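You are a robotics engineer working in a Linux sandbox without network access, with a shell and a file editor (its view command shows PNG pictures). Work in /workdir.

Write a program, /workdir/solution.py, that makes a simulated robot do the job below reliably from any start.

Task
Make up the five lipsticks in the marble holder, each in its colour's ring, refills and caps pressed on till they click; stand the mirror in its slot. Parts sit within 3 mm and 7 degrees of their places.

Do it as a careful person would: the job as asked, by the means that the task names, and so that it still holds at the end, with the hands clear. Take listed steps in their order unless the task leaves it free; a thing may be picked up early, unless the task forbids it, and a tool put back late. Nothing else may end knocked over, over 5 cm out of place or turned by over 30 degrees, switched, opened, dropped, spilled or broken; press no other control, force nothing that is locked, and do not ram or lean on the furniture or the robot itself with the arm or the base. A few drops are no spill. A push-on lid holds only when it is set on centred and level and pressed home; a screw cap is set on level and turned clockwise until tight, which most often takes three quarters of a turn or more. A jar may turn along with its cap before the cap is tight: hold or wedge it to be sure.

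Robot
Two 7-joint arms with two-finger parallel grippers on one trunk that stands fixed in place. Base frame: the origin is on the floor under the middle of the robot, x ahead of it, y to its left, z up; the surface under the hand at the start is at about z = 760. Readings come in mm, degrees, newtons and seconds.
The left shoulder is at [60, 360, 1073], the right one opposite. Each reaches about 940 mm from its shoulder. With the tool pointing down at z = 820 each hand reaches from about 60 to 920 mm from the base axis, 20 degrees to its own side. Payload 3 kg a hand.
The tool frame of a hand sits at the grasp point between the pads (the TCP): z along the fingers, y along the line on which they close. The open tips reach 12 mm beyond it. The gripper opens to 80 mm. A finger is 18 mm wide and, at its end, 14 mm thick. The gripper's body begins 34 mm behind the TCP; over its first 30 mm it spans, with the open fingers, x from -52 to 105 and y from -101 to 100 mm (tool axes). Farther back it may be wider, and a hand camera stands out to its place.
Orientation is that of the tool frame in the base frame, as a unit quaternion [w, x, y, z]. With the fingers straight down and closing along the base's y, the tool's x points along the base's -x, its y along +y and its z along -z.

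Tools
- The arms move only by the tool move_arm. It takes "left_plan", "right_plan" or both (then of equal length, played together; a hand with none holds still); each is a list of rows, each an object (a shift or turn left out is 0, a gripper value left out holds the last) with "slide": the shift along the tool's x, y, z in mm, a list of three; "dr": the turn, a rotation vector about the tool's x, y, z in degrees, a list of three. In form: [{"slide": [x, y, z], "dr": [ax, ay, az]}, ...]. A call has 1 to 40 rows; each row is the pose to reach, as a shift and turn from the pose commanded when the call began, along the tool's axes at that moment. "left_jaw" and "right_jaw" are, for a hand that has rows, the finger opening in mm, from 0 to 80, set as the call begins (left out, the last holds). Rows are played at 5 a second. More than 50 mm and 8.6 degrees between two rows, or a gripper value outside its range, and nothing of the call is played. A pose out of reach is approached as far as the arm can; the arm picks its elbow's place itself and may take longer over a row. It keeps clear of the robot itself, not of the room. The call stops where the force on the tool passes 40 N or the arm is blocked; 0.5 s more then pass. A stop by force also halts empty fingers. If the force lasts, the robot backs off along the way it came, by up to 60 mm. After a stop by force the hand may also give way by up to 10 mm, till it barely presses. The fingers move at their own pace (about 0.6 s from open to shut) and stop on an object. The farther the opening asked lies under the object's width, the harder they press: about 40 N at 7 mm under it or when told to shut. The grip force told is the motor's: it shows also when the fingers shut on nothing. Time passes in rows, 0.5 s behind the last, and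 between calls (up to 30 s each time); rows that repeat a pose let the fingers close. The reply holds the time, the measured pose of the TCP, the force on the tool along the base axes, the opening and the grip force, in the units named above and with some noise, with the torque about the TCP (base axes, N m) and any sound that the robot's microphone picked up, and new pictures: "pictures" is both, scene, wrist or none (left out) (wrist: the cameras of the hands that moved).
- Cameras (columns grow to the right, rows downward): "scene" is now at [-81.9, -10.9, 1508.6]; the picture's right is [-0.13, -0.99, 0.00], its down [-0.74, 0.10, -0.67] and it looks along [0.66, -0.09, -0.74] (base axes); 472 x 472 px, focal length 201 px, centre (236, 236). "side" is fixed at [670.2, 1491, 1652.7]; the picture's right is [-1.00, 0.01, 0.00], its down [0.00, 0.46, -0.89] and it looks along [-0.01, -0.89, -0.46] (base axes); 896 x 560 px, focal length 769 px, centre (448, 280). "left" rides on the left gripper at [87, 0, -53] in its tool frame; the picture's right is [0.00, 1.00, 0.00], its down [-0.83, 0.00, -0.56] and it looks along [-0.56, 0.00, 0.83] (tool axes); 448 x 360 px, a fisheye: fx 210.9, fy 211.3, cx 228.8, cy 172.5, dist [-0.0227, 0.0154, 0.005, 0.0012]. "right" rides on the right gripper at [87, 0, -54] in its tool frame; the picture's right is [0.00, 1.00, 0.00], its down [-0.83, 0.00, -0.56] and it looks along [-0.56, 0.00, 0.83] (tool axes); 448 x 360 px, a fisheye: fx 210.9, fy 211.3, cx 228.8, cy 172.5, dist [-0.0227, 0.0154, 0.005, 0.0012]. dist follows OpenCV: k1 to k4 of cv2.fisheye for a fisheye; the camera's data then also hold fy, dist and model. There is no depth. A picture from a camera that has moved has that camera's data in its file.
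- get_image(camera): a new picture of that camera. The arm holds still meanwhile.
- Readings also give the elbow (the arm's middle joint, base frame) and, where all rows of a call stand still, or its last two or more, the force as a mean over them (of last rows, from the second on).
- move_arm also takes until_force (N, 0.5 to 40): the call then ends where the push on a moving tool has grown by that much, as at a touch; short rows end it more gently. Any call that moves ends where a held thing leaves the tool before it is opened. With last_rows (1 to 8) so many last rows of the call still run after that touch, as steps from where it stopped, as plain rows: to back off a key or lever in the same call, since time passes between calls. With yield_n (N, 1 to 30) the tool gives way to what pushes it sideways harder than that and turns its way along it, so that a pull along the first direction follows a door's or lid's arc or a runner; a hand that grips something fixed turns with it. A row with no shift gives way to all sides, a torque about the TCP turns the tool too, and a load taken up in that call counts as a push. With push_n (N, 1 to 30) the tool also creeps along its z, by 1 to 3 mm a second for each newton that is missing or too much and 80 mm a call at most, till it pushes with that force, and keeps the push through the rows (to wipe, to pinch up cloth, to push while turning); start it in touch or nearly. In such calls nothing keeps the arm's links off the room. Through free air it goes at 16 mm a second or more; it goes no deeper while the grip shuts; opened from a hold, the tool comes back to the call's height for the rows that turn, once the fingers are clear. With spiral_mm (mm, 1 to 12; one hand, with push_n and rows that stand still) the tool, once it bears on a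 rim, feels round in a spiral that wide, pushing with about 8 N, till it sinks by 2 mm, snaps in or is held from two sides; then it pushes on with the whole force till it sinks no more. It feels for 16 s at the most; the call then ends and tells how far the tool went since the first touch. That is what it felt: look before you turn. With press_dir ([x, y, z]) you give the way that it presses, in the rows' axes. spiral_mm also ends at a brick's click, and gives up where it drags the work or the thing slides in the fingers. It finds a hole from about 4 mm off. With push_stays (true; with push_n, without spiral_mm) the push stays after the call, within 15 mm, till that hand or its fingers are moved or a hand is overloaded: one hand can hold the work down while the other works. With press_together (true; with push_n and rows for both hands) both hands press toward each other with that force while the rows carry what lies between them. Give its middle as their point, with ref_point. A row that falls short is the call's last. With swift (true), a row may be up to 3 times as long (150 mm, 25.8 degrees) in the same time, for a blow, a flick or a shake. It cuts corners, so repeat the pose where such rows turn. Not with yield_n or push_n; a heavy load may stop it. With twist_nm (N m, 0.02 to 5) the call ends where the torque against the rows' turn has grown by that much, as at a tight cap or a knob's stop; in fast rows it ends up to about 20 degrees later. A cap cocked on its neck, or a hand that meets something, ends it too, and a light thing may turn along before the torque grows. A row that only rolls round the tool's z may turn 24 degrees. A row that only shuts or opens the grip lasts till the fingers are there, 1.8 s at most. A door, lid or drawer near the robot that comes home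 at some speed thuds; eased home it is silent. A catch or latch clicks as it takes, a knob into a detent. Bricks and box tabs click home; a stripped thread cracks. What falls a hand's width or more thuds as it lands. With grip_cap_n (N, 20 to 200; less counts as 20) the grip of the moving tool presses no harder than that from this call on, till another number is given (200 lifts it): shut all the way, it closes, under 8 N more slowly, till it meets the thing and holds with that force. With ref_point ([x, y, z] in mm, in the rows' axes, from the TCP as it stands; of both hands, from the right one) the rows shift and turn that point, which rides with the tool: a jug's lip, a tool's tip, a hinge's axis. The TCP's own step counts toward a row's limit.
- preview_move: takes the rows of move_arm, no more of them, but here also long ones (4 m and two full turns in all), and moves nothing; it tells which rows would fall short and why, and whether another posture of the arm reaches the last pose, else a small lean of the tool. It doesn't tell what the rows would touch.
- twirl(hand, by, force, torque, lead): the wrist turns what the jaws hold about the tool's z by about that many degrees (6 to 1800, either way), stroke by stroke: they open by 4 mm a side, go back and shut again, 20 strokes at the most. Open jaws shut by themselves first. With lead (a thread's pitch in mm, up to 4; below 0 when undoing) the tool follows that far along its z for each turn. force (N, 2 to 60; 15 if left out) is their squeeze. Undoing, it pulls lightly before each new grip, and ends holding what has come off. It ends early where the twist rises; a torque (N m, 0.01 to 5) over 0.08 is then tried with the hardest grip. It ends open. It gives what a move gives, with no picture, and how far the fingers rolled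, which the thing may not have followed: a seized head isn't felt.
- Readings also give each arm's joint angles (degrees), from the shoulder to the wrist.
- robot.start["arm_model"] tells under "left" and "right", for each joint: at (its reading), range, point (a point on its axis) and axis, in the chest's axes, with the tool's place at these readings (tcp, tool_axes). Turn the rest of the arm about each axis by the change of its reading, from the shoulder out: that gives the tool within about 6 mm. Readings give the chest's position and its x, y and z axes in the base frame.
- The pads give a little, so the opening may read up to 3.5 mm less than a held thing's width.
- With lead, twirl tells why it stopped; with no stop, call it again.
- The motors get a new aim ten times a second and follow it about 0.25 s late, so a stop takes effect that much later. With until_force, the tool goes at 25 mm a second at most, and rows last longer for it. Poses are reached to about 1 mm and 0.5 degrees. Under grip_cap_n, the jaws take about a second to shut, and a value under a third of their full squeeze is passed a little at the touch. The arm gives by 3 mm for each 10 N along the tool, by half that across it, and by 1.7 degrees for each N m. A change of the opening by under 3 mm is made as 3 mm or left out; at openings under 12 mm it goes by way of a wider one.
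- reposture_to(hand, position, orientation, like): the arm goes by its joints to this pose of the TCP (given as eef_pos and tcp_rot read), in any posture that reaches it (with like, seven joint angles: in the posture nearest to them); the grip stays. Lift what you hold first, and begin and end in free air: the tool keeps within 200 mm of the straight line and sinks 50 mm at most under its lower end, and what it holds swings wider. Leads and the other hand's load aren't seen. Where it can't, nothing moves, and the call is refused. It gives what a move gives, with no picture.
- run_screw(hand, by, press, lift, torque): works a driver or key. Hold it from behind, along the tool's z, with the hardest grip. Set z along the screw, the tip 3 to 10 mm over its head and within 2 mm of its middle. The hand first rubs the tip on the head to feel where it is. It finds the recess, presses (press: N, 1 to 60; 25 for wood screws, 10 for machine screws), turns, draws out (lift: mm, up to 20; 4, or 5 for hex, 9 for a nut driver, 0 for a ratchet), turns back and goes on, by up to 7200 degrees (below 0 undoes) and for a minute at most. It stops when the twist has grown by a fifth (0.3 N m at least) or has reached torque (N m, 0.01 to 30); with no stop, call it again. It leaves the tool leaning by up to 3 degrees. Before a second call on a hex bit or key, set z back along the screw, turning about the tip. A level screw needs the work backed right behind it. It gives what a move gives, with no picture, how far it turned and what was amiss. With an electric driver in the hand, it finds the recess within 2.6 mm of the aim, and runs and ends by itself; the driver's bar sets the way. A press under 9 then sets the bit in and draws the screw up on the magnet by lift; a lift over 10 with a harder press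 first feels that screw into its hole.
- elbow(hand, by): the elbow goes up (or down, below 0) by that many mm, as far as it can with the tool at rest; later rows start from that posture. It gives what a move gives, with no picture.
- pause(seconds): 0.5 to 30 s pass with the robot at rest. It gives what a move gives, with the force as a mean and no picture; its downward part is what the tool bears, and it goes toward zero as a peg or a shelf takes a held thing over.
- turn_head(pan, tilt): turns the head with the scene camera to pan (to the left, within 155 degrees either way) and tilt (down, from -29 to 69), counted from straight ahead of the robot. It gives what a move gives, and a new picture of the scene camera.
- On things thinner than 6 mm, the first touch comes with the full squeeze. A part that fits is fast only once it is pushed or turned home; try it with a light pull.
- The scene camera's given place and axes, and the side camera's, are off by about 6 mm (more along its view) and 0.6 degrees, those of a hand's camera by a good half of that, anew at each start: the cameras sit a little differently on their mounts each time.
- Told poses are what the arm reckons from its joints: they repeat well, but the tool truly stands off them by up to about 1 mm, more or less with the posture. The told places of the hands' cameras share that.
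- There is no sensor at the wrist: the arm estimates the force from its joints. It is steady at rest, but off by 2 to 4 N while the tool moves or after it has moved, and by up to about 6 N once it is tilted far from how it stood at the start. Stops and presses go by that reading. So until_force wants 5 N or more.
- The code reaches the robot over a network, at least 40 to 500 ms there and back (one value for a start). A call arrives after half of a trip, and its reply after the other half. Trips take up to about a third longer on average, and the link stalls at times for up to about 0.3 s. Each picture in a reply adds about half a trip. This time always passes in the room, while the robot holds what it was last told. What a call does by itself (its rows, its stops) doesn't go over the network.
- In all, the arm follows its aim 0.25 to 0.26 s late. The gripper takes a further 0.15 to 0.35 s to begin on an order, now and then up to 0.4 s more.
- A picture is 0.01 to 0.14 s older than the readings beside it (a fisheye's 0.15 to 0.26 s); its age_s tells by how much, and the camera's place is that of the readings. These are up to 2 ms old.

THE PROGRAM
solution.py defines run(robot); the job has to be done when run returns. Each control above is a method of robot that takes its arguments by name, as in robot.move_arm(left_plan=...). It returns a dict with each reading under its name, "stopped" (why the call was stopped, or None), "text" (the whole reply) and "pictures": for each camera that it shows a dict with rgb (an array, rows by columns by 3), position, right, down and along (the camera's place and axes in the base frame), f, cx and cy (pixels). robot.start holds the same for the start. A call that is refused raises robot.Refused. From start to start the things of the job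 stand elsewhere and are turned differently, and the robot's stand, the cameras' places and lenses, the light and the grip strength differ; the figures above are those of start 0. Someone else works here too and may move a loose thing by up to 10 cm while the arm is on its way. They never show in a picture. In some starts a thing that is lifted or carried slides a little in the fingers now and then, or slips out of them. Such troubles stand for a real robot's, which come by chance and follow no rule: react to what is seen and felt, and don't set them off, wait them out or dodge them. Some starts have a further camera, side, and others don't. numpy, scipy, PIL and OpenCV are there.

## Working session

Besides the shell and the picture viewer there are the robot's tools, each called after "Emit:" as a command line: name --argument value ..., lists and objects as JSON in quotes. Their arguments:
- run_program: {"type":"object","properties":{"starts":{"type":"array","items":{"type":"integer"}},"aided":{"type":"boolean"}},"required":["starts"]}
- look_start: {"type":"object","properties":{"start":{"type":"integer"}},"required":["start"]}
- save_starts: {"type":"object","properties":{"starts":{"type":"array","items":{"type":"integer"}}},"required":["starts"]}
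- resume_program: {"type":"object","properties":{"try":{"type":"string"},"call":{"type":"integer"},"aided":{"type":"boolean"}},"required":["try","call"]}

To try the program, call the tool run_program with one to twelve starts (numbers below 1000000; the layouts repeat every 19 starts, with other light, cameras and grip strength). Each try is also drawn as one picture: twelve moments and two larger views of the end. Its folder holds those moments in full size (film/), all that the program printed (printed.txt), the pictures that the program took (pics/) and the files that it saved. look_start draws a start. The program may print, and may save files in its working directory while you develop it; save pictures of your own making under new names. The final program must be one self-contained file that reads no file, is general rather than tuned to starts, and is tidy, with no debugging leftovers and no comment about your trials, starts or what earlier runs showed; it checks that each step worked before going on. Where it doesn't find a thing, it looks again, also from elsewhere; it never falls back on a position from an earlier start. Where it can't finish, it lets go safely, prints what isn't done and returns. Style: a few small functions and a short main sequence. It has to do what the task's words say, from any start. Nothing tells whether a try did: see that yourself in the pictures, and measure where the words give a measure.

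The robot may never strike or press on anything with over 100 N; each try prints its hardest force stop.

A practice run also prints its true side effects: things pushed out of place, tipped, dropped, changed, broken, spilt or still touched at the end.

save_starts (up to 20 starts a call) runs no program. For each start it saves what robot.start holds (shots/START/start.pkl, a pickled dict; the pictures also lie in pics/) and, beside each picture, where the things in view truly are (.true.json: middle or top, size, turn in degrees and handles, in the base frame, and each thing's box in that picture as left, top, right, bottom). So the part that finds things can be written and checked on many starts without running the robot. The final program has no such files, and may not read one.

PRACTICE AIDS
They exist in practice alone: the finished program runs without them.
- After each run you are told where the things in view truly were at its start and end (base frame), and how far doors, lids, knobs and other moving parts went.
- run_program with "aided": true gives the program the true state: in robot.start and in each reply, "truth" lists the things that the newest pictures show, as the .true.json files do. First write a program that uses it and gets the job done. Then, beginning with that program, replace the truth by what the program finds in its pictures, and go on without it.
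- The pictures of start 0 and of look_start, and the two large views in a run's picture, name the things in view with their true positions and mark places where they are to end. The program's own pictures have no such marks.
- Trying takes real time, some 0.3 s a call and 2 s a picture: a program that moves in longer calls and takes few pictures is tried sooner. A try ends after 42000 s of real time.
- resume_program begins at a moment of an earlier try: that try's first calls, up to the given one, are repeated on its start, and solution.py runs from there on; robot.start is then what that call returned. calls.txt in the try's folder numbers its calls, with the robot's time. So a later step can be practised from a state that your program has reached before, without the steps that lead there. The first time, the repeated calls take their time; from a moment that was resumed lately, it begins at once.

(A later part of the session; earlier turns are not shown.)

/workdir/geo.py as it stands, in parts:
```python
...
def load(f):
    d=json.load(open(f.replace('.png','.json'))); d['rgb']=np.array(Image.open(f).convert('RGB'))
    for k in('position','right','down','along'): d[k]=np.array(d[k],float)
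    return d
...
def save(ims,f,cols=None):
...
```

```bash
cd /workdir && cat src/d_things.py
```

```text
# ---------------------------------------------------------------- trays and mirror

TRAY_HALF, TRAY_CORNER = np.array([90.0, 124.0]), 15.0
MIRROR_HALF, MIRROR_HEIGHT = 40.0, 85.0


def tray_depth(tray, points):
    """How far these points lie inside a tray's outline (below nil: outside it)."""
    offset = at_height(tray, 0) - points
    over = abs(np.stack([offset @ heading(tray[2]), offset @ heading(tray[2] + 90)], -1)) - TRAY_HALF + TRAY_CORNER
    return TRAY_CORNER - np.linalg.norm(np.maximum(over, 0), axis=-1) - np.minimum(over.max(-1), 0)


def fit_tray(views, tray, spread):
    """Fit a tray's outline, grey within and wood without. Gives its pose and a score up to 1."""
    rim = [(sx * TRAY_HALF[0], y, sx, 0) for sx in (-1, 1) for y in np.arange(-105, 106, 7)] + \
          [(x, sy * TRAY_HALF[1], 0, sy) for sy in (-1, 1) for x in np.arange(-70, 71, 7)]
    rim = np.array(rim, float)
    spots, outward = np.c_[rim[:, :2], np.zeros(len(rim))], np.c_[rim[:, 2:], np.zeros(len(rim))]

    def score(poses, gap):
        total = weights = 0
        for view in views:
            sight = view.origin - place(tray, spots)
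            wall_shows = np.sum(sight * place([0, 0, tray[2]], outward), 1) > 0
            edge = spots + np.where(wall_shows, TABLE, TRAY_RIM)[:, None] * UP
            weight = view.sample(view.valid, place(tray, edge)) * (200 / np.linalg.norm(sight, axis=1)) ** 4
            inner, outer = (view.sample(view.looks("grey"), place(poses, edge + k * gap * outward)) for k in (-1, 1))
            total, weights = total + (inner - outer) @ weight, weights + weight.sum()
        return total / (weights + 1e-6)
    for gap in (max(spread, 2), 1.2):
        tray, _ = refine(lambda poses: score(poses, gap), tray, [gap, gap, gap / 2], 7, 30)
    return tray, score(tray[None], 3)[0]


def mosaic(views, name, cells):
    """The mean of a map over the views that show each cell, the nearer views counting more."""
    total = weights = 0
    for view in views:
        weight = view.sample(view.free, cells) * (200 / np.linalg.norm(cells - view.origin, axis=-1)) ** 4
        total, weights = total + weight * view.sample(view.looks(name), cells), weights + weight
    return (total / (weights + 0.02)).astype(np.float32)


def best_matches(image, cells, kernel, angles, count):
    """The poses at which a turned kernel matches an image best, no two of them close together."""
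    matches = np.array([cv2.filter2D(image, -1, kernel(a), borderType=cv2.BORDER_CONSTANT) for a in angles])
    best = matches.max(0)
    peaks = np.argwhere(best == ndimage.maximum_filter(best, 9))
    peaks = peaks[np.argsort(-best[tuple(peaks.T)])[:count]]
    return [np.array([*cells[i, j, :2], angles[matches[:, i, j].argmax()]]) for i, j in peaks]


def search_tray(views, cells):
    def kernel(angle):
        depth = tray_depth([0, 0, angle], grid(*[np.arange(-160, 161, CELL)] * 2, [0])[:, :, 0])
        inner, outer = (depth > 0) & (depth < 12), (depth < 0) & (depth > -12)
        return inner / inner.sum() - outer / outer.sum()
    guesses = best_matches(mosaic(views, "grey", at_level(cells, TRAY_FLOOR)), cells, kernel, range(-90, 90, 4), 3)
    return max((fit_tray(views, pose, 4) for pose in guesses), key=lambda fit: fit[1])


def mirror_edges(foot):
    """Points along the mirror's top and sides, and for each the way out of the mirror."""
    top = [(x, 0, foot + MIRROR_HEIGHT, 0, 0, 1) for x in np.arange(-38, 39, 4)]
    sides = [(k * MIRROR_HALF, 0, foot + z, k, 0, 0) for k in (-1, 1) for z in np.arange(24, 84, 5)]
    return np.hsplit(np.array(top + sides, float), 2)


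def mirror_score(views, poses, foot, gap):
    """How well the gold frame shows for these poses, up to 1."""
    edges, outward = mirror_edges(foot)
    ends = np.array([[k * 37, 0, foot + MIRROR_HEIGHT] for k in (-1, 1) for _ in range(5)], float)
    edges, outward = np.vstack([edges, ends]), np.vstack([outward, np.tile(UP, (10, 1))])
    spots, total, weights = place(poses, edges - outward * 0.7), 0, 0
    tangent = place(poses * [0, 0, 1], np.cross(outward, [0, 1, 0]))
    tangent[:, -10:] = place(poses * [0, 0, 1], np.tile([0, 1, 0], (10, 1)))
    for view in views:
        sight = spots - view.origin
        across = unit(np.cross(sight, tangent))
        weight = view.sample(view.valid, spots) * (200 / np.linalg.norm(sight.mean((0, 1)))) ** 2
        on, left, right = (view.sample(view.looks("gold"), spots + k * across) for k in (0, -gap, gap))
        near = sum(view.sample(view.looks("gold"), spots + k * across) for k in (-1.5, 1.5))
        total, weights = total + (weight * (on + near - 1.5 * (left + right)) / 3).sum(-1), weights + weight.sum(-1)
    return total / (weights + 5)


def fit_mirror(views, mirror, foot=TRAY_FLOOR):
    return refine(lambda poses: mirror_score(views, poses, foot, 5), mirror, [1.5, 1.5, 1.5], 9, 30)


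def search_mirror(views, cells):
    """The standing mirror, found by its top edge."""
    def kernel(angle):
        window = grid(*[np.arange(-48, 49, CELL)] * 2, [0])[:, :, 0]
        along, across = abs(window @ heading(angle)), abs(window @ heading(angle + 90))
        edge, beside = (along < MIRROR_HALF) & (across < 2.5), (along < MIRROR_HALF + 7) & (across < 9)
        return edge / edge.sum() - beside / beside.sum()
    gold = mosaic(views, "gold", at_level(cells, TRAY_FLOOR + MIRROR_HEIGHT))
    return max((fit_mirror(views, pose) for pose in best_matches(gold, cells, kernel, range(0, 180, 5), 4)),
               key=lambda fit: fit[1])


def hide(view, corners):
    """Leave out the pixels within the outline of these points."""
    if (corners - view.origin).dot(view.axes[2]).min() > 0:
        hull = cv2.convexHull(np.round(np.stack(view.project(corners), -1)).astype(np.int32))
        cv2.fillConvexPoly(view.free, hull, 0)


def mirror_outline(mirror, foot):
    edges, outward = mirror_edges(foot)
    rim = np.vstack([edges + 1.5 * outward, [[-41.5, 0, foot], [41.5, 0, foot]]])
    return place(mirror, np.vstack([rim + [0, 3.5, 0], rim - [0, 3.5, 0]]))


# ---------------------------------------------------------------- lipstick parts

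@dataclass(eq=False)
class Part:
    kind: str
    colour: str
    centre: np.ndarray
    axis: np.ndarray
    gain: float = 0.0
    quality: float = 0.0

    def __str__(self):
        return f"{self.colour} {self.kind}"

    @property
    def length(self):
        return PROFILES[self.kind][-1][1]

    @property
    def radius(self):
        return max(piece[2] for piece in PROFILES[self.kind])

    def point(self, s):
        """The point of the axis that lies s above the lower end."""
        return self.centre + np.multiply.outer(np.asarray(s, float) - self.length / 2, self.axis)


def half_height(kind, rise):
    """How far a part reaches below its centre when its axis has this upward share."""
    length, level = PROFILES[kind][-1][1], np.sqrt(np.maximum(1 - rise ** 2, 0))
    return np.max([(length / 2 - s) * rise + radius * level
                   for low, high, radius, _ in PROFILES[kind] for s in (low, high)], 0)


def floor_at(trays, points):
    return TABLE + (TRAY_FLOOR - TABLE) * np.any([tray_depth(tray, points) > 0 for tray in trays], 0)


class Patch:
    """The pixels around a point in the nearest views, on which guesses at a part are rated."""

    def __init__(self, views, colour, centre, step, reach=36, most=4):
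        columns = []
        views = [v for v in views if v.sample(v.free, centre + 14 * CIRCLE).mean() > 0.4]
        for view in sorted(views, key=lambda v: np.linalg.norm(v.origin - centre))[:most]:
            size = np.linalg.norm(view.origin - centre) / view.picture["f"]
            stride, (x, y), half = max(1, round(step / size)), view.project(centre), 1.25 * reach / size
            box = np.s_[max(int(y - half), 0):int(y + half):stride, max(int(x - half), 0):int(x + half):stride]
            rays = view.eye.rays[box] @ view.axes
            keep = (np.linalg.norm(np.cross(rays, centre - view.origin), axis=-1) < reach) & (view.free[box] > 0)
            maps = [image[box][keep] for image in (view.chroma, view.looks(colour), view.looks("gold"), view.blend(colour))]
            same = [*(view.origin - centre), stride ** 2 * size / min(len(views), most)]
            columns.append(np.column_stack([rays[keep], np.tile(same, (keep.sum(), 1)), *maps]))
        data = np.vstack(columns or [np.zeros((0, 12))]).astype(np.float32)
        self.centre, self.blur = centre, np.float32(step)
        self.rays, self.origins, self.weight, self.chroma = data[:, :3], data[:, 3:6], data[:, 6], data[:, 7:9]
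        self.paint, self.gold, blend = data[:, 9:].T
        self.worth = [self.weight * (2 * np.maximum(share, 0.6 * blend) - 0.9) for share in (self.paint, self.gold)]

    def cover(self, kind, centres, axes, grown=0):
        """For each guess and pixel, how much of the pixel shows the part's paint and how much its gold."""
        rays, origins, length = self.rays, self.origins, PROFILES[kind][-1][1]
        axes = axes.astype(np.float32)
        base = (centres - self.centre - axes * length / 2).astype(np.float32)
        cos = axes @ rays.T
        sin = np.sqrt(1.000001 - np.minimum(cos * cos, 1))
        side = abs(np.cross(base, axes) @ rays.T - axes @ np.cross(rays, origins).T) / sin
        along = ((base @ rays.T - (origins * rays).sum(1)) * cos
                 - (base * axes).sum(1)[:, None] + axes @ origins.T) / sin
        inside = {False: -99, True: -99}
        for low, high, radius, is_gold in PROFILES[kind]:
            bulge = np.sqrt(np.maximum((radius + grown) ** 2 - side * side, 0)) * abs(cos)
            ends = bulge + ((high - low) / 2 + grown) * sin - abs(along - (high + low) / 2 * sin)
            inside[is_gold] = np.maximum(inside[is_gold], np.minimum(radius + grown - side, ends))
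        paint, gold = (np.clip(0.5 + inside[k] / self.blur, 0, 1) for k in (False, True))
        both, gold_in_front = np.maximum(paint + gold - 1, 0), (cos > 0) == PROFILES[kind][0][3]
        return paint - both * gold_in_front, gold - both * ~gold_in_front

    def gain(self, kind, centres, axes):
        """The area that looks as each guess would have it, less the area that doesn't."""
        paint, gold = self.cover(kind, centres, axes)
        return paint @ self.worth[0] + gold @ self.worth[1]

    def rated(self, part):
        """The part with its gain, and with a quality up to 1: paint and gold in place, and no paint around."""
        pose = part.kind, part.centre[None], part.axis[None]
        paint, gold = (share[0] * self.weight for share in self.cover(*pose))
        around = (sum(self.cover(*pose, 6)) - sum(self.cover(*pose, 3)))[0] * self.weight
        quality = (paint @ self.paint / (paint.sum() + 10) + gold @ self.gold / (gold.sum() + 10)
                   - around @ self.paint / (around.sum() + 10)) / 2
        r= replace(part, gain=float(self.gain(*pose)[0]), quality=float(quality)); r.dbg=np.array([paint @ self.paint / (paint.sum() + 10), gold @ self.gold / (gold.sum() + 10),around @ self.paint / (around.sum() + 10),r.gain/(paint+gold).sum()]); return r

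    def fit_resting(self, part, trays, spread, rounds=7):
        """Refine a guess that stands upright or lies flat."""
        def poses(rows):
            axes = heading(rows[:, 2]) if abs(part.axis[2]) < 0.7 else np.sign(part.axis[2]) * UP + 0 * rows
            return rows * [1, 1, 0] + (floor + half_height(part.kind, axes[:, 2]))[:, None] * UP, axes
        floor = floor_at(trays, part.centre)
        row, _ = refine(lambda rows: self.gain(part.kind, *poses(rows)), [*part.centre[:2], bearing(part.axis)],
                        [spread, spread, 3 * spread], rounds, 24)
        centres, axes = poses(row[None])
        return self.rated(replace(part, centre=centres[0], axis=axes[0]))

    def fit_free(self, part, spread, rounds=10):
        """Refine a guess in all directions."""
        row, _ = refine(lambda rows: self.gain(part.kind, rows[:, :3], unit(rows[:, 3:])),
                        [*part.centre, *part.axis * 20], [spread] * 6, rounds, 36)
        return self.rated(replace(part, centre=row[:3], axis=unit(row[3:])))

    def fit(self, part, trays):
        """Refine a guess: upright or flat, unless it clearly leans on something."""
        resting = self.fit_resting(part, trays, 1.2)
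        free = self.fit_free(resting, 2)
        low = free.centre[2] - half_height(free.kind, free.axis[2])
        leans = 0.2 < abs(free.axis[2]) < 0.97 and abs(low - 763) < 7 and free.gain > 1.2 * resting.gain
        return free if leans else resting

    def guess(self, kind, colour, seed, trays):
        """The best rough pose, lying or standing, that puts the part's paint near the seed."""
        length = PROFILES[kind][-1][1]
        painted = np.array([piece[:2] for piece in PROFILES[kind] if not piece[3]])
        shifts = length / 2 - np.linspace(painted.min() + 7, painted.max() - 7, 3)
        level = np.repeat(heading(np.arange(0, 360, 20.0)), 3, 0)
        axes = np.vstack([level, np.repeat([UP, -UP if kind == "cap" else UP], 25, 0)])
        offsets = np.vstack([level * np.tile(shifts, 18)[:, None],
                             np.tile(grid(*[np.arange(-8, 9, 4)] * 2, [0]).reshape(-1, 3), (2, 1))])
        centres = at_height(seed, floor_at(trays, seed)) + offsets + half_height(kind, axes[:, 2])[:, None] * UP
        gains = self.gain(kind, centres, axes)
        return Part(kind, colour, centres[gains.argmax()], axes[gains.argmax()], gains.max())

    def paint_chroma(self, part):
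        paint = self.cover(part.kind, part.centre[None], part.axis[None], -1)[0][0] * self.paint > 0.7
        return np.median(self.chroma[paint], 0) if paint.any() else np.zeros(2)


def outline(part, margin=0.5):
    """Points on the rims of a part's cylinders, a set for each cylinder."""
    a = unit(np.cross(part.axis, [0.6, 0.48, 0.64]))
    circle = CIRCLE[::3, :1] * a + CIRCLE[::3, 1:2] * np.cross(part.axis, a)
    return [np.vstack([part.point(s) + (radius + margin) * circle for s in (low - margin, high + margin)])
            for low, high, radius, _ in PROFILES[part.kind]]


def hide_part(views, part):
    for view, points in itertools.product(views, outline(part)):
        hide(view, points)


def paint_seeds(views, colour, cells, wanted):
    """Where in the wanted cells the views agree on a blob of this paint."""
    for z in (773, 800):
        paint = ndimage.gaussian_filter(mosaic(views, colour, at_level(cells, z)), 5.5 / CELL)
        peaks = (paint == ndimage.maximum_filter(paint, 11)) & (paint > (0.15 if z == 773 else 0.27)) & wanted
        yield from at_level(cells, z)[peaks]


def detect(views, colour, seed, trays):
    """The part that best explains a blob of paint, or None."""
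    patch = Patch(views, colour, seed, 2.6, 46)
    guesses = [patch.guess(kind, colour, seed, trays) for kind in PROFILES]
    least = max(0.4 * max(g.gain for g in guesses), 25)
    part = max((patch.fit_resting(g, trays, 2.5, 6) for g in guesses if g.gain > least),
               key=lambda p: p.gain, default=None)
    return part if part and part.quality > 0.25 else None


def find_parts(views, cells, wanted, trays):
    """All parts in the wanted cells, clearest first, each with the chroma of its paint."""
    found = []
    for _ in range(3):
        guesses = [detect(views, colour, seed, trays) for colour in COLOURS
                   for seed in paint_seeds(views, colour, cells, wanted)]
        before = len(found)
        for guess in sorted(filter(None, guesses), key=lambda g: -g.gain * g.quality):
            if Patch(views, guess.colour, guess.centre, 2.6).rated(guess).gain > 0.6 * guess.gain:
                patch = Patch(views, guess.colour, guess.centre, 1.5)
                part = patch.fit(guess, trays)
                if part.quality > 0.3:
                    found.append((part, patch.paint_chroma(part)))
                    hide_part(views, part)
        if len(found) == before:
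            break
    return found
```

```bash
cd /workdir && cat src/f_arm.py tmp_main.py dev_tail.py run.sh build.sh harness.py
```

```text
# ---------------------------------------------------------------- the arms

def attitude(yaw, lean=(0, 0)):
    """The tool's axes: fingers down but leaning toward the base's x and y; at yaw 0 the camera faces away."""
    return turn([lean[1], -lean[0], 0]) @ turn([0, 0, yaw]) @ np.diag([-1.0, 1, -1])


def yaw_and_lean(axes):
    z = axes[:, 2]
    lean = unit(z[:2]) * np.degrees(np.arctan2(np.hypot(z[0], z[1]), -z[2]))
    return -bearing(attitude(0, lean).T @ axes[:, 0]), lean


class Arm:
    """One arm, moved along straight lines, with its wrist camera."""

    def __init__(self, robot, side):
        self.robot, self.side, self.sign, self.eye = robot, side, 1 if side == "left" else -1, Eye()
        self.read(robot.start, True)

    def read(self, reply, resync):
        w, x, y, z = reply[f"{self.side}_tcp_rot"]
        self.reply, self.opening = reply, reply[f"{self.side}_opening"]
        self.position = np.array(reply[f"{self.side}_eef_pos"], float)
        self.axes = Rotation.from_quat([x, y, z, w]).as_matrix()
        self.force = np.array(reply.get(f"{self.side}_mean force", reply[f"{self.side}_contact_force"]), float)
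        if resync:
            self.aim, self.aim_axes = self.position, self.axes

    def wrist_turn(self, position, yaw):
        """The yaw in the middle of the wrist's range at a position, and how far this yaw is from it."""
        middle = bearing(position - [60, 360 * self.sign, 0]) - 45 * self.sign
        return middle, (yaw - middle + 180) % 360 - 180

    def path(self, start, end, step):
        """Poses from one pose to another, with the wrist turning the way that its range allows."""
        (yaw0, lean0), (yaw1, lean1) = yaw_and_lean(start[1]), yaw_and_lean(end[1])
        yaw0, yaw1 = sum(self.wrist_turn(start[0], yaw0)), sum(self.wrist_turn(end[0], yaw1))
        if abs((yaw1 - yaw0 + 180) % 360 - 180) < 8:
            yaw1 = yaw0 + (yaw1 - yaw0 + 180) % 360 - 180
        turned = np.hypot(yaw1 - yaw0, np.linalg.norm(lean1 - lean0))
        count = int(np.ceil(max(np.linalg.norm(end[0] - start[0]) / step, turned / 8, 1)))
        return [(start[0] + t * (end[0] - start[0]), attitude(yaw0 + t * (yaw1 - yaw0), lean0 + t * (lean1 - lean0)))
                for t in np.arange(1, count + 1) / count]

    def rows(self, poses):
        return [{"slide": list(self.aim_axes.T @ (position - self.aim)),
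                 "dr": list(Rotation.from_matrix(self.aim_axes.T @ axes).as_rotvec(degrees=True))}
                for position, axes in poses]

    def move(self, position=None, axes=None, step=35, hold=0, jaw=None, **options):
        """Go straight to a pose. True if nothing stopped the hand."""
        end = (self.aim if position is None else np.array(position, float), self.aim_axes if axes is None else axes)
        poses = self.path((self.aim, self.aim_axes), end, step) + [end] * hold
        if jaw is not None:
            options[f"{self.side}_jaw"] = float(np.clip(jaw, 0, 80))
        for first in range(0, len(poses), 40):
            chunk = poses[first:first + 40]
            reply = self.robot.move_arm(**{f"{self.side}_plan": self.rows(chunk)}, **options)
            self.aim, self.aim_axes = chunk[-1]
            self.read(reply, bool(reply["stopped"]))
            if np.linalg.norm(self.position - self.aim) > 3 + np.linalg.norm(self.force):
                self.read(reply, True)
            if reply["stopped"]:
                return False
        return True

    def reaches(self, *poses):
        """Whether the arm can go through these poses from where it is."""
        stops = [(self.aim, self.aim_axes), *poses]
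        path = [pose for a, b in zip(stops, stops[1:]) for pose in self.path(a, b, 45)[::-1][::3][::-1]]
        return "every row is in reach" in self.robot.preview_move(**{f"{self.side}_plan": self.rows(path)})["text"]

    def look(self, position=None, axes=None, jaw=None):
        self.move(position, axes, hold=2, jaw=jaw, pictures="wrist")
        return View(self.reply["pictures"][self.side], self.eye, self.opening)


SURVEY = [(-40, 150, 980, 0), (-40, 330, 1010, 0), (70, 430, 1070, 0), (70, 250, 980, 0),
          (20, 270, 1000, -90), (60, 330, 1010, -170), (60, 150, 980, -170)]
def run(robot):
    arms=[Arm(robot,s) for s in('left','right')]
    for a in arms: a.move(at_height(a.position,1080)); a.move([480,a.sign*330,1080],attitude(0))
    holder=None
    for a in arms:
        if holder is None:
            holder,q=search_holder([a.look([540,0,1040])]); dbg(holder,q)
        c=at_height(holder,0)
        V=[a.look(c+UP*z,attitude(a.sign*y)) for z,y in((990,0),(890,30),(890,-50),(890,-130))]
        holder,m=calibrate(a.eye,V,holder); a.eye.white=marble_white(V[1:],holder)
        V=[View(v.picture,a.eye,80) for v in V]; holder,m=calibrate(a.eye,V,holder); dbg(holder,m,a.eye.mount)
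        STATE[a.side]=(a.eye.mount,a.eye.white,holder)
        a.move(c+UP*980)
        for x,y,z,yaw in SURVEY[::-1]:
            a.look(c+[x,a.sign*y,z],attitude(a.sign*yaw))
        a.move(c+[-40,a.sign*330,1080])


# ---- development only
import pickle as _pickle, time as _time, traceback as _tb
np.set_printoptions(suppress=True, linewidth=200)
_LOG = open('log.txt', 'w')
def dbg(*a):
    print(*[np.round(x, 2) if isinstance(x, (np.ndarray, float, np.floating)) else x for x in a], file=_LOG, flush=True)
class _Spy:
    def __init__(s, robot): s._r = robot; s.start = robot.start; s.Refused = robot.Refused; s.n = 0; s.pics = []
    def __getattr__(s, name):
        def call(**k):
            r = getattr(s._r, name)(**k); s.n += 1
            extra = [l for l in r['text'].split('\n') if l and not l.startswith(('left_', 'right_', 'chest', 'head', 'clock', 'left joints', 'right joints', 'pictures', 'stops so'))]
            o = {a: v for a, v in k.items() if 'plan' not in a and a != 'pictures'}
            line = [f'  #{s.n}', name if name != 'move_arm' else '', f"t{r.get('clock')}"]
            for side in ('left', 'right'):
                if (side + '_plan' in k or k.get('hand') == side) and side + '_eef_pos' in r:
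                    line += [side[0], len(k.get(side + '_plan', [])), r[side + '_eef_pos'], 'F', r[side + '_contact_force'], 'w', r[side + '_opening'], r[side + '_finger_force'], 'q', np.round(r[side + '_joint angles']).astype(int)]
            for side, p in (r.get('pictures') or {}).items():
                s.pics.append(dict(p, side=side, call=s.n, opening=r.get(side + '_opening'), tcp=r.get(side + '_eef_pos'), rot=r.get(side + '_tcp_rot'))); line.append(f'pic{len(s.pics)-1}')
            dbg(*line, o or '', *[e[:260] for e in extra])
            return r
        return call
_run = run
STATE = {}
def run(robot):
    spy = _Spy(robot); t = _time.process_time()
    try: _run(spy)
    except Exception:
        dbg(_tb.format_exc()); raise
    finally:
        dbg('cpu', _time.process_time() - t)
        _pickle.dump(dict(pics=spy.pics, state=STATE), open('dump.pkl', 'wb'))
#!/bin/sh
cd /workdir && cat src/*.py > sol.py && printf '\n\ndef dbg(*a): pass\nSTATE = {}\n' >> sol.py && cat src/*.py ${1:-/dev/null} dev_tail.py > solution.py && python3 -c "import sol"
#!/bin/sh
cd /workdir && cat src/*.py > sol.py
from sol import *
from mos import data
import time,pickle,sys,geo
CAL=pickle.load(open('data/cal.pkl','rb'))
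def views_of(s,side,tags=('survey',)):
    d=data(s); eye=Eye(); eye.mount,eye.white,H=CAL[s,side]
    return [View(p,eye,p['opening']) for p in d['views'] if p['side']==side and p['tag'] in tags],H,d['truth']
def cam(v): return dict(v.picture,position=v.origin,right=v.axes[0],down=v.axes[1],along=v.axes[2])
```

```bash
cd /workdir && ls runs/013_start0 && cat runs/013_start0/log.txt | cut -c1-220 | head -60; cat geo.py mos.py t_parts.py t_show.py t_stats.py truth.py
```

```text
calls.txt
dump.pkl
film
film.png
log.txt
pics
printed.txt
solution.py
  #1  t1.4 l 1 [478.3, 81.0, 1080.0] F [1.1, -0.4, 0.1] w 80.0 0.0 q [ 27  -8   6 126   1  62  33] 
  #2  t3.9 l 8 [480.1, 330.6, 1079.6] F [0.2, -2.6, 1.7] w 80.0 0.0 q [ 15 -23 -10 141  -4  62   7] 
  #3  t5.1 r 2 [537.0, -337.2, 1079.8] F [-0.4, -0.2, 0.1] w 80.0 0.2 q [  2 -12   1 131   0  61   3] 
  #4  t6.3 r 2 [479.9, -330.0, 1079.6] F [-0.3, 0.3, 1.2] w 80.0 0.0 q [  2 -23   2 141   1  62   4] 
  #5  t9.6 l 12 [540.1, -0.2, 1039.9] F [0.3, -1.5, 1.5] w 80.0 0.1 q [ 28  11   9 110  -2  60  38] pic0 
[ 540. -144.  148.] 0.88
  #6  t12.2 l 7 [540.1, -143.7, 989.5] F [-0.3, -0.5, 0.9] w 80.0 0.0 q [39 30  9 88 -5 62 49] pic1 
  #7  t14.5 l 6 [539.8, -144.2, 890.2] F [-0.1, -1.2, 1.9] w 80.0 0.0 q [44 37  3 92 -3 51 78] pic2 
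  #8  t17.9 l 12 [540.1, -144.0, 890.3] F [0.6, -1.8, 0.8] w 80.0 0.0 q [ 32  39  18  91 -14  52   4] pic3 
  #9  t21.3 l 12 [540.1, -143.8, 890.3] F [0.4, -0.9, 1.0] w 80.0 0.0 q [ 21  42  31  91 -26  54 -69] pic4 
[ 542.93 -138.18  147.46] 0.15 [ 1.46  0.29  3.41  0.05 -0.23 -0.11]
  #10  t23.3 l 3 [540.2, -143.3, 980.4] F [-0.1, -1.3, 1.0] w 80.0 0.1 q [ 20  35  34  88 -22  63 -72] 
  #11  t25.6 l 7 [599.8, 6.5, 979.8] F [0.4, -1.6, 2.2] w 80.0 0.0 q [  -2   28   41  102  -21   58 -124] pic5 
  #12  t28.2 l 8 [599.6, 186.1, 1010.1] F [0.6, -1.9, 1.3] w 80.0 0.1 q [ -22    9   41  119   -8   54 -147] pic6 
  #13  t31.6 l 12 [560.0, 126.7, 999.8] F [1.1, -0.5, 1.7] w 80.0 0.0 q [-12   7  37 123  -5  52 -61] pic7 
  #14  t35.4 l 14 [610.2, 106.2, 979.6] F [-1.7, -0.9, 2.4] w 80.0 0.1 q [ -1  17  28 112 -10  53  31] pic8 
  #15  t38.0 l 8 [610.0, 286.6, 1069.7] F [-0.8, -1.2, 0.2] w 80.0 0.1 q [-13   1  21 117  -1  62   8] pic9 
  #16  t40.4 l 7 [499.8, 186.5, 1009.8] F [0.8, -0.8, 1.5] w 80.0 0.0 q [ -6  -9  27 138   5  51  18] pic10 
  #17  t43.1 l 8 [500.0, 5.9, 979.7] F [-0.4, -0.9, 1.4] w 80.0 0.1 q [  4  11  35 121  -8  50  45] pic11 
  #18  t45.5 l 6 [499.4, 186.9, 1079.8] F [0.0, -2.2, 0.8] w 80.0 0.0 q [ -8 -15  28 132   8  62  15] 
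  #19  t48.2 r 9 [542.3, -137.9, 989.6] F [-1.5, 0.9, 1.6] w 80.0 0.1 q [ 11   3  14 128  -1  49  25] pic12 
  #20  t50.4 r 6 [542.7, -138.4, 889.4] F [-0.6, 0.4, -0.3] w 80.0 0.0 q [ 13  14  11 131  -4  36  58] pic13 
  #21  t54.0 r 13 [542.8, -138.1, 890.4] F [-0.8, 0.0, -0.8] w 80.0 0.1 q [  3  14  21 131  -9  36 -19] pic14 
  #22  t57.4 r 12 [542.7, -138.4, 889.5] F [-0.2, -0.2, 0.8] w 80.0 0.0 q [ -8  16  32 131 -14  36 -95] pic15 
[ 543.4  -139.26  147.33] 0.15 [-0.7  -1.72 -4.34 -0.32 -0.32 -0.23]
  #23  t59.3 r 3 [542.7, -138.2, 979.8] F [-0.4, 0.1, -0.1] w 80.0 0.1 q [ -10    4   35  128   -4   48 -103] 
  #24  t61.5 r 7 [603.0, -288.6, 979.7] F [0.2, -0.4, -0.1] w 80.0 0.0 q [ -21    7   29  125   -5   49 -159] pic16 
  #25  t64.2 r 8 [602.5, -468.1, 1009.4] F [-0.4, 1.7, 0.2] w 80.0 0.3 q [ -31    5   20  122   -2   53 -180] pic17 
  #26  t67.5 r 12 [562.7, -408.1, 999.8] F [-1.5, 0.1, 0.1] w 80.0 0.1 q [-26  -2  20 132   1  50 -96] pic18 
  #27  t71.4 r 14 [612.6, -389.0, 979.9] F [-0.5, -0.5, 0.9] w 80.0 0.0 q [-26   8  23 124  -4  49   0] pic19 
  #28  t74.0 r 8 [612.5, -568.7, 1069.3] F [-1.2, -0.5, -0.4] w 80.0 0.1 q [-34   8  14 109  -2  63 -19] pic20 
  #29  t76.5 r 7 [502.4, -468.3, 1010.3] F [-1.7, 0.3, 0.7] w 80.0 0.0 q [-30 -12  16 141   4  50 -17] pic21 
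  #30  t79.1 r 8 [503.1, -288.6, 979.4] F [-0.1, 0.4, -0.6] w 80.0 0.1 q [-22 -11  32 144   8  46   3] pic22 
  #31  t81.4 r 6 [502.1, -468.8, 1079.7] F [-1.6, 0.2, -0.1] w 80.0 0.1 q [-30 -17  15 135   5  61 -18] 
cpu 1.33
import numpy as np, cv2, json
from PIL import Image
def load(f):
    d=json.load(open(f.replace('.png','.json'))); d['rgb']=np.array(Image.open(f).convert('RGB'))
    for k in('position','right','down','along'): d[k]=np.array(d[k],float)
    return d
def project(c,P):
    q=(np.asarray(P,float)-c['position'])@np.array([c['right'],c['down'],c['along']]).T
    if c.get('model')=='fisheye':
        r=np.hypot(q[...,0],q[...,1])+1e-9; t=np.arctan2(r,q[...,2]); k=c['dist']
        s=t*(1+t**2*(k[0]+t**2*(k[1]+t**2*(k[2]+t**2*k[3]))))/r
    else: s=1/q[...,2]
    return np.stack([c['f']*q[...,0]*s+c['cx'],c.get('fy',c['f'])*q[...,1]*s+c['cy']],-1)
def ortho(c,o,u,v,ur,vr,res,grid=10,off=0.0):
    o,u,v=[np.array(a,float) for a in(o,u,v)]
    U,V=np.meshgrid(np.arange(*ur,res),np.arange(*vr,res))
    px=(project(c,o+U[...,None]*u+V[...,None]*v)+off).astype(np.float32)
    im=cv2.remap(c['rgb'],px[...,0],px[...,1],cv2.INTER_CUBIC)
    if grid:
        ov=im.copy()
        for a in range(int(np.ceil(ur[0]/grid))*grid,int(ur[1]),grid):
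            x=int(round((a-ur[0])/res)); cv2.line(ov,(x,0),(x,im.shape[0]),(0,255,255),1)
            cv2.putText(im,str(a),(x+1,10),0,.35,(0,255,0)); cv2.putText(ov,str(a),(x+1,10),0,.35,(0,255,0))
        for a in range(int(np.ceil(vr[0]/grid))*grid,int(vr[1]),grid):
            y=int(round((a-vr[0])/res)); cv2.line(ov,(0,y),(im.shape[1],y),(0,255,255),1)
            cv2.putText(im,str(a),(0,y-1),0,.35,(0,255,0)); cv2.putText(ov,str(a),(0,y-1),0,.35,(0,255,0))
        im=cv2.addWeighted(im,.72,ov,.28,0)
    return im
def save(ims,f,cols=None):
    if not isinstance(ims,list): ims=[ims]
    cols=cols or len(ims)
    h=max(i.shape[0] for i in ims);w=max(i.shape[1] for i in ims)
    W=np.zeros((h*((len(ims)+cols-1)//cols),w*cols,3),np.uint8)
    for i,m in enumerate(ims):
        if m.ndim==2: m=np.dstack([m]*3)
        W[(i//cols)*h:(i//cols)*h+m.shape[0],(i%cols)*w:(i%cols)*w+m.shape[1]]=m
    Image.fromarray(W).save(f)
def rays(c,px):
    px=np.asarray(px,float)
    x=(px[...,0]-c['cx'])/c['f']; y=(px[...,1]-c['cy'])/c.get('fy',c['f'])
    if c.get('model')=='fisheye':
        d=np.hypot(x,y)+1e-9; t=d.copy(); k=c['dist']
        for _ in range(8): t=d/(1+t**2*(k[0]+t**2*(k[1]+t**2*(k[2]+t**2*k[3]))))
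        q=np.stack([x/d*np.sin(t),y/d*np.sin(t),np.cos(t)],-1)
    else: q=np.stack([x,y,np.ones_like(x)],-1)
    return q@np.array([c['right'],c['down'],c['along']])
def onplane(c,px,z):
    d=rays(c,px); return c['position']+d*((z-c['position'][2])/d[...,2])[...,None]
from geo import *
import pickle,sys
def data(s): return pickle.load(open(f'data/{s}.pkl','rb'))
if __name__=='__main__':
  ims=[]
  for s in map(int,sys.argv[1:]):
    d=data(s); m=np.array(d['truth']['two-sided mirror']['centre'])
    row=[]
    for side,cy in(('right',m[1]),('left',m[1]+620)):
        o=np.array([m[0]-50,cy,770])
        v=min([v for v in d['views'] if v['tag']=='survey' and v['side']==side],key=lambda v:np.linalg.norm(v['position']-o+[60,0,0]))
        im=ortho(v,o,[0,1,0],[1,0,0],(-190,200),(-135,150),0.9,0); cv2.putText(im,str(s),(3,15),0,.6,(0,255,0),2); ims.append(im)
  save(ims,'v/a.png',4)
from harness import *
np.set_printoptions(suppress=True)
TR=pickle.load(open('data/tray.pkl','rb')); out={}
def draw(v,parts,f):
    im=cv2.resize(v.picture['rgb'],None,fx=2,fy=2,interpolation=cv2.INTER_CUBIC)
    for p in parts:
        for pts in outline(p,0):
            h=cv2.convexHull(np.round((np.stack(v.project(pts),-1)*2+.5)*8).astype(np.int32)); cv2.polylines(im,[h],True,(0,255,0),1,cv2.LINE_AA,3)
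    return im
for s in map(int,sys.argv[1:]) if sys.argv[1:] else range(19):
    t=time.time(); found=[]
    for side,k in(('left',1),('right',-1)):
        V,H,T=views_of(s,side)
        cells=grid(np.arange(250,900,CELL),H[1]+np.sort(k*np.arange(0,620,CELL)),[0])[:,:,0]
        for v in V:
            hide(v,mirror_outline(TR[s,'mirror'],765)); hide(v,place(H,grid([-112,112],[-32,12],[786]).reshape(-1,3)))
        found+=find_parts(V,cells,tray_depth(TR[s,side],cells)>-110,[TR[s,side]])
    out[s]=found; used=set(); row=[]
    for n,tr in T.items():
        if 'holder' in n or 'mirror' in n: continue
        c,_,k=n.split(); m=[(np.linalg.norm(p.centre-tr['centre']),i) for i,(p,ch) in enumerate(found) if p.kind==k]
        e,i=min(m); p=found[i][0]
        if e>8: row.append('MISS '+n); continue
        used.add(i); tilt=np.degrees(np.arccos(p.axis[2]))
        if e>3 or abs(tilt-tr['tilt'])>6 or p.quality<.65: row.append('%s %s e%s tilt%.0f/%d q%.2f'%(c,k,(p.centre-tr['centre']).round(1),tilt,tr['tilt'],p.quality))
    print(s,'%.0fs'%(time.time()-t),*row,'| extra:',*['%s %s q%.2f'%(p,p.centre.round(),p.quality) for i,(p,c) in enumerate(found) if i not in used],sep='; ')
pickle.dump(out,open('data/found.pkl','wb'))
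from harness import *
def tiles(v,c,colour,half=24,sc=3,part=None):
    x,y=map(int,v.project(np.array(c,float))); b=np.s_[max(y-half,0):y+half,max(x-half,0):x+half]
    a=v.picture['rgb'][b]; e=(np.dstack([v.looks(colour),v.looks('gold'),1-v.free])[b]*255).astype(np.uint8)
    out=[cv2.resize(m,None,fx=sc,fy=sc,interpolation=cv2.INTER_CUBIC) for m in(a,e)]
    if part is not None:
        for pts in outline(part,0):
            q=(np.stack(v.project(pts),-1)-[max(x-half,0),max(y-half,0)]+.5)*sc-.5
            for m in out: cv2.polylines(m,[cv2.convexHull(np.round(q*8).astype(np.int32))],True,(0,255,255),1,cv2.LINE_AA,3)
    return out
if __name__=='__main__':
  ims=[]
  for s,n in[(0,'red lipstick case'),(3,'pink lipstick case'),(5,'purple lipstick case'),(7,'brown lipstick case'),(8,'orange lipstick case'),(7,'pink lipstick refill'),(10,'purple lipstick refill'),(12,'purple lipstick cap')]:
    c=np.array(data(s)['truth'][n]['centre']); V,H,T=views_of(s,'left' if c[1]>CAL[s,'left'][2][1] else 'right')
    for v in sorted([v for v in V if v.sample(v.valid,c[None])>0],key=lambda v:np.linalg.norm(v.origin-c))[:4]:
        ims+=tiles(v,c,n.split()[0],sc=4,part=Part('case','',c,UP) if 'case' in n else None)
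    ims+=[ims[0]*0]*(-len(ims)%8)
  geo.save(ims,'v/a.png',8)
from harness import *
np.set_printoptions(suppress=True,linewidth=200)
F=pickle.load(open('data/found.pkl','rb')); R={}; X=[]; CH=[]
for s,found in F.items():
    T=data(s)['truth']; used=set()
    for n,tr in T.items():
        if 'holder' in n or 'mirror' in n: continue
        c,_,k=n.split(); e,i=min((np.linalg.norm(p.centre-tr['centre']),i) for i,(p,ch) in enumerate(found) if p.kind==k)
        if e>8: continue
        p=found[i][0]; used.add(i); d=p.centre-tr['centre']; up=abs(p.axis[2])>.7; a=np.array([1,0,0]) if up else p.axis
        R.setdefault((k,up),[]).append([d@a,d@np.cross(UP,a),d[2],*p.dbg,p.quality,p.gain]); CH.append((c,found[i][1]))
    for i,(p,ch) in enumerate(found):
        if i not in used and not(p.kind=='cap' and p.quality>.55 and p.colour in('brown','orange')): X.append((s,str(p),p.centre.round(),p.dbg.round(2),round(p.quality,2),round(p.gain)))
for k,r in R.items():
    r=np.array(r); print(k,len(r)); 
    for f in(np.mean,np.std,np.min,np.max): print('   ',f.__name__,f(r,0).round(2))
for x in X[::2]: print(*x)
for c in COLOURS:
    a=np.array([ch for n,ch in CH if n==c]); h=np.degrees(np.arctan2(a[:,1],a[:,0])); m=np.hypot(*a.T); print(c,a.mean(0).round(2),np.percentile(h,[0,10,50,90,100]).round(),np.percentile(m,[0,10,50,90,100]).round(2))
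import json,glob,sys
def things(s):
    d={}
    for f in sorted(glob.glob(f'shots/{s}/pics/*.true.json')):
        for t in json.load(open(f))['things']:
            d[t['name']]=t
    return d
if __name__=='__main__':
  for s in map(int,sys.argv[1:]):
    d=things(s)
    print('---',s,len(d))
    for n in sorted(d,key=lambda n:(n.split()[-1],n)):
        t=d[n]; print('  ',n.ljust(26),t['centre'],t['size'],t['yaw'],t['tilt'],t['foot_top_z'],{k:v for k,v in t.items() if k not in('name','centre','size','yaw','tilt','foot_top_z','box')})
```

View /workdir/start0/pics/000_side.png

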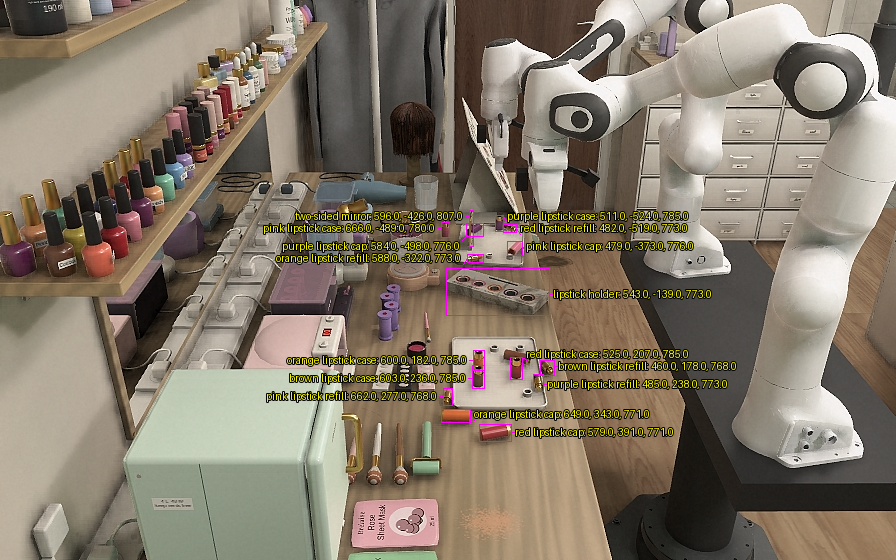

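```bash
cd /workdir && export OMP_NUM_THREADS=1 OPENBLAS_NUM_THREADS=1 && cat > t_dump.py <<'E'
import pickle,sys,geo,cv2,numpy as np
d=pickle.load(open(f'runs/{sys.argv[1]}/dump.pkl','rb'))
idx=list(map(int,sys.argv[2:]))
ims=[]
for i in idx:
    im=d['pics'][i]['rgb'].copy(); cv2.putText(im,str(i),(3,15),0,.6,(0,255,0),2); ims.append(im)
geo.save(ims,'v/a.png',4 if len(ims)>4 else len(ims))
E
python3 t_dump.py 013_start0 5 6 7 8 9 10 11 1 16 17 18 19 20 21 22 12
```

```text
(no output)
```

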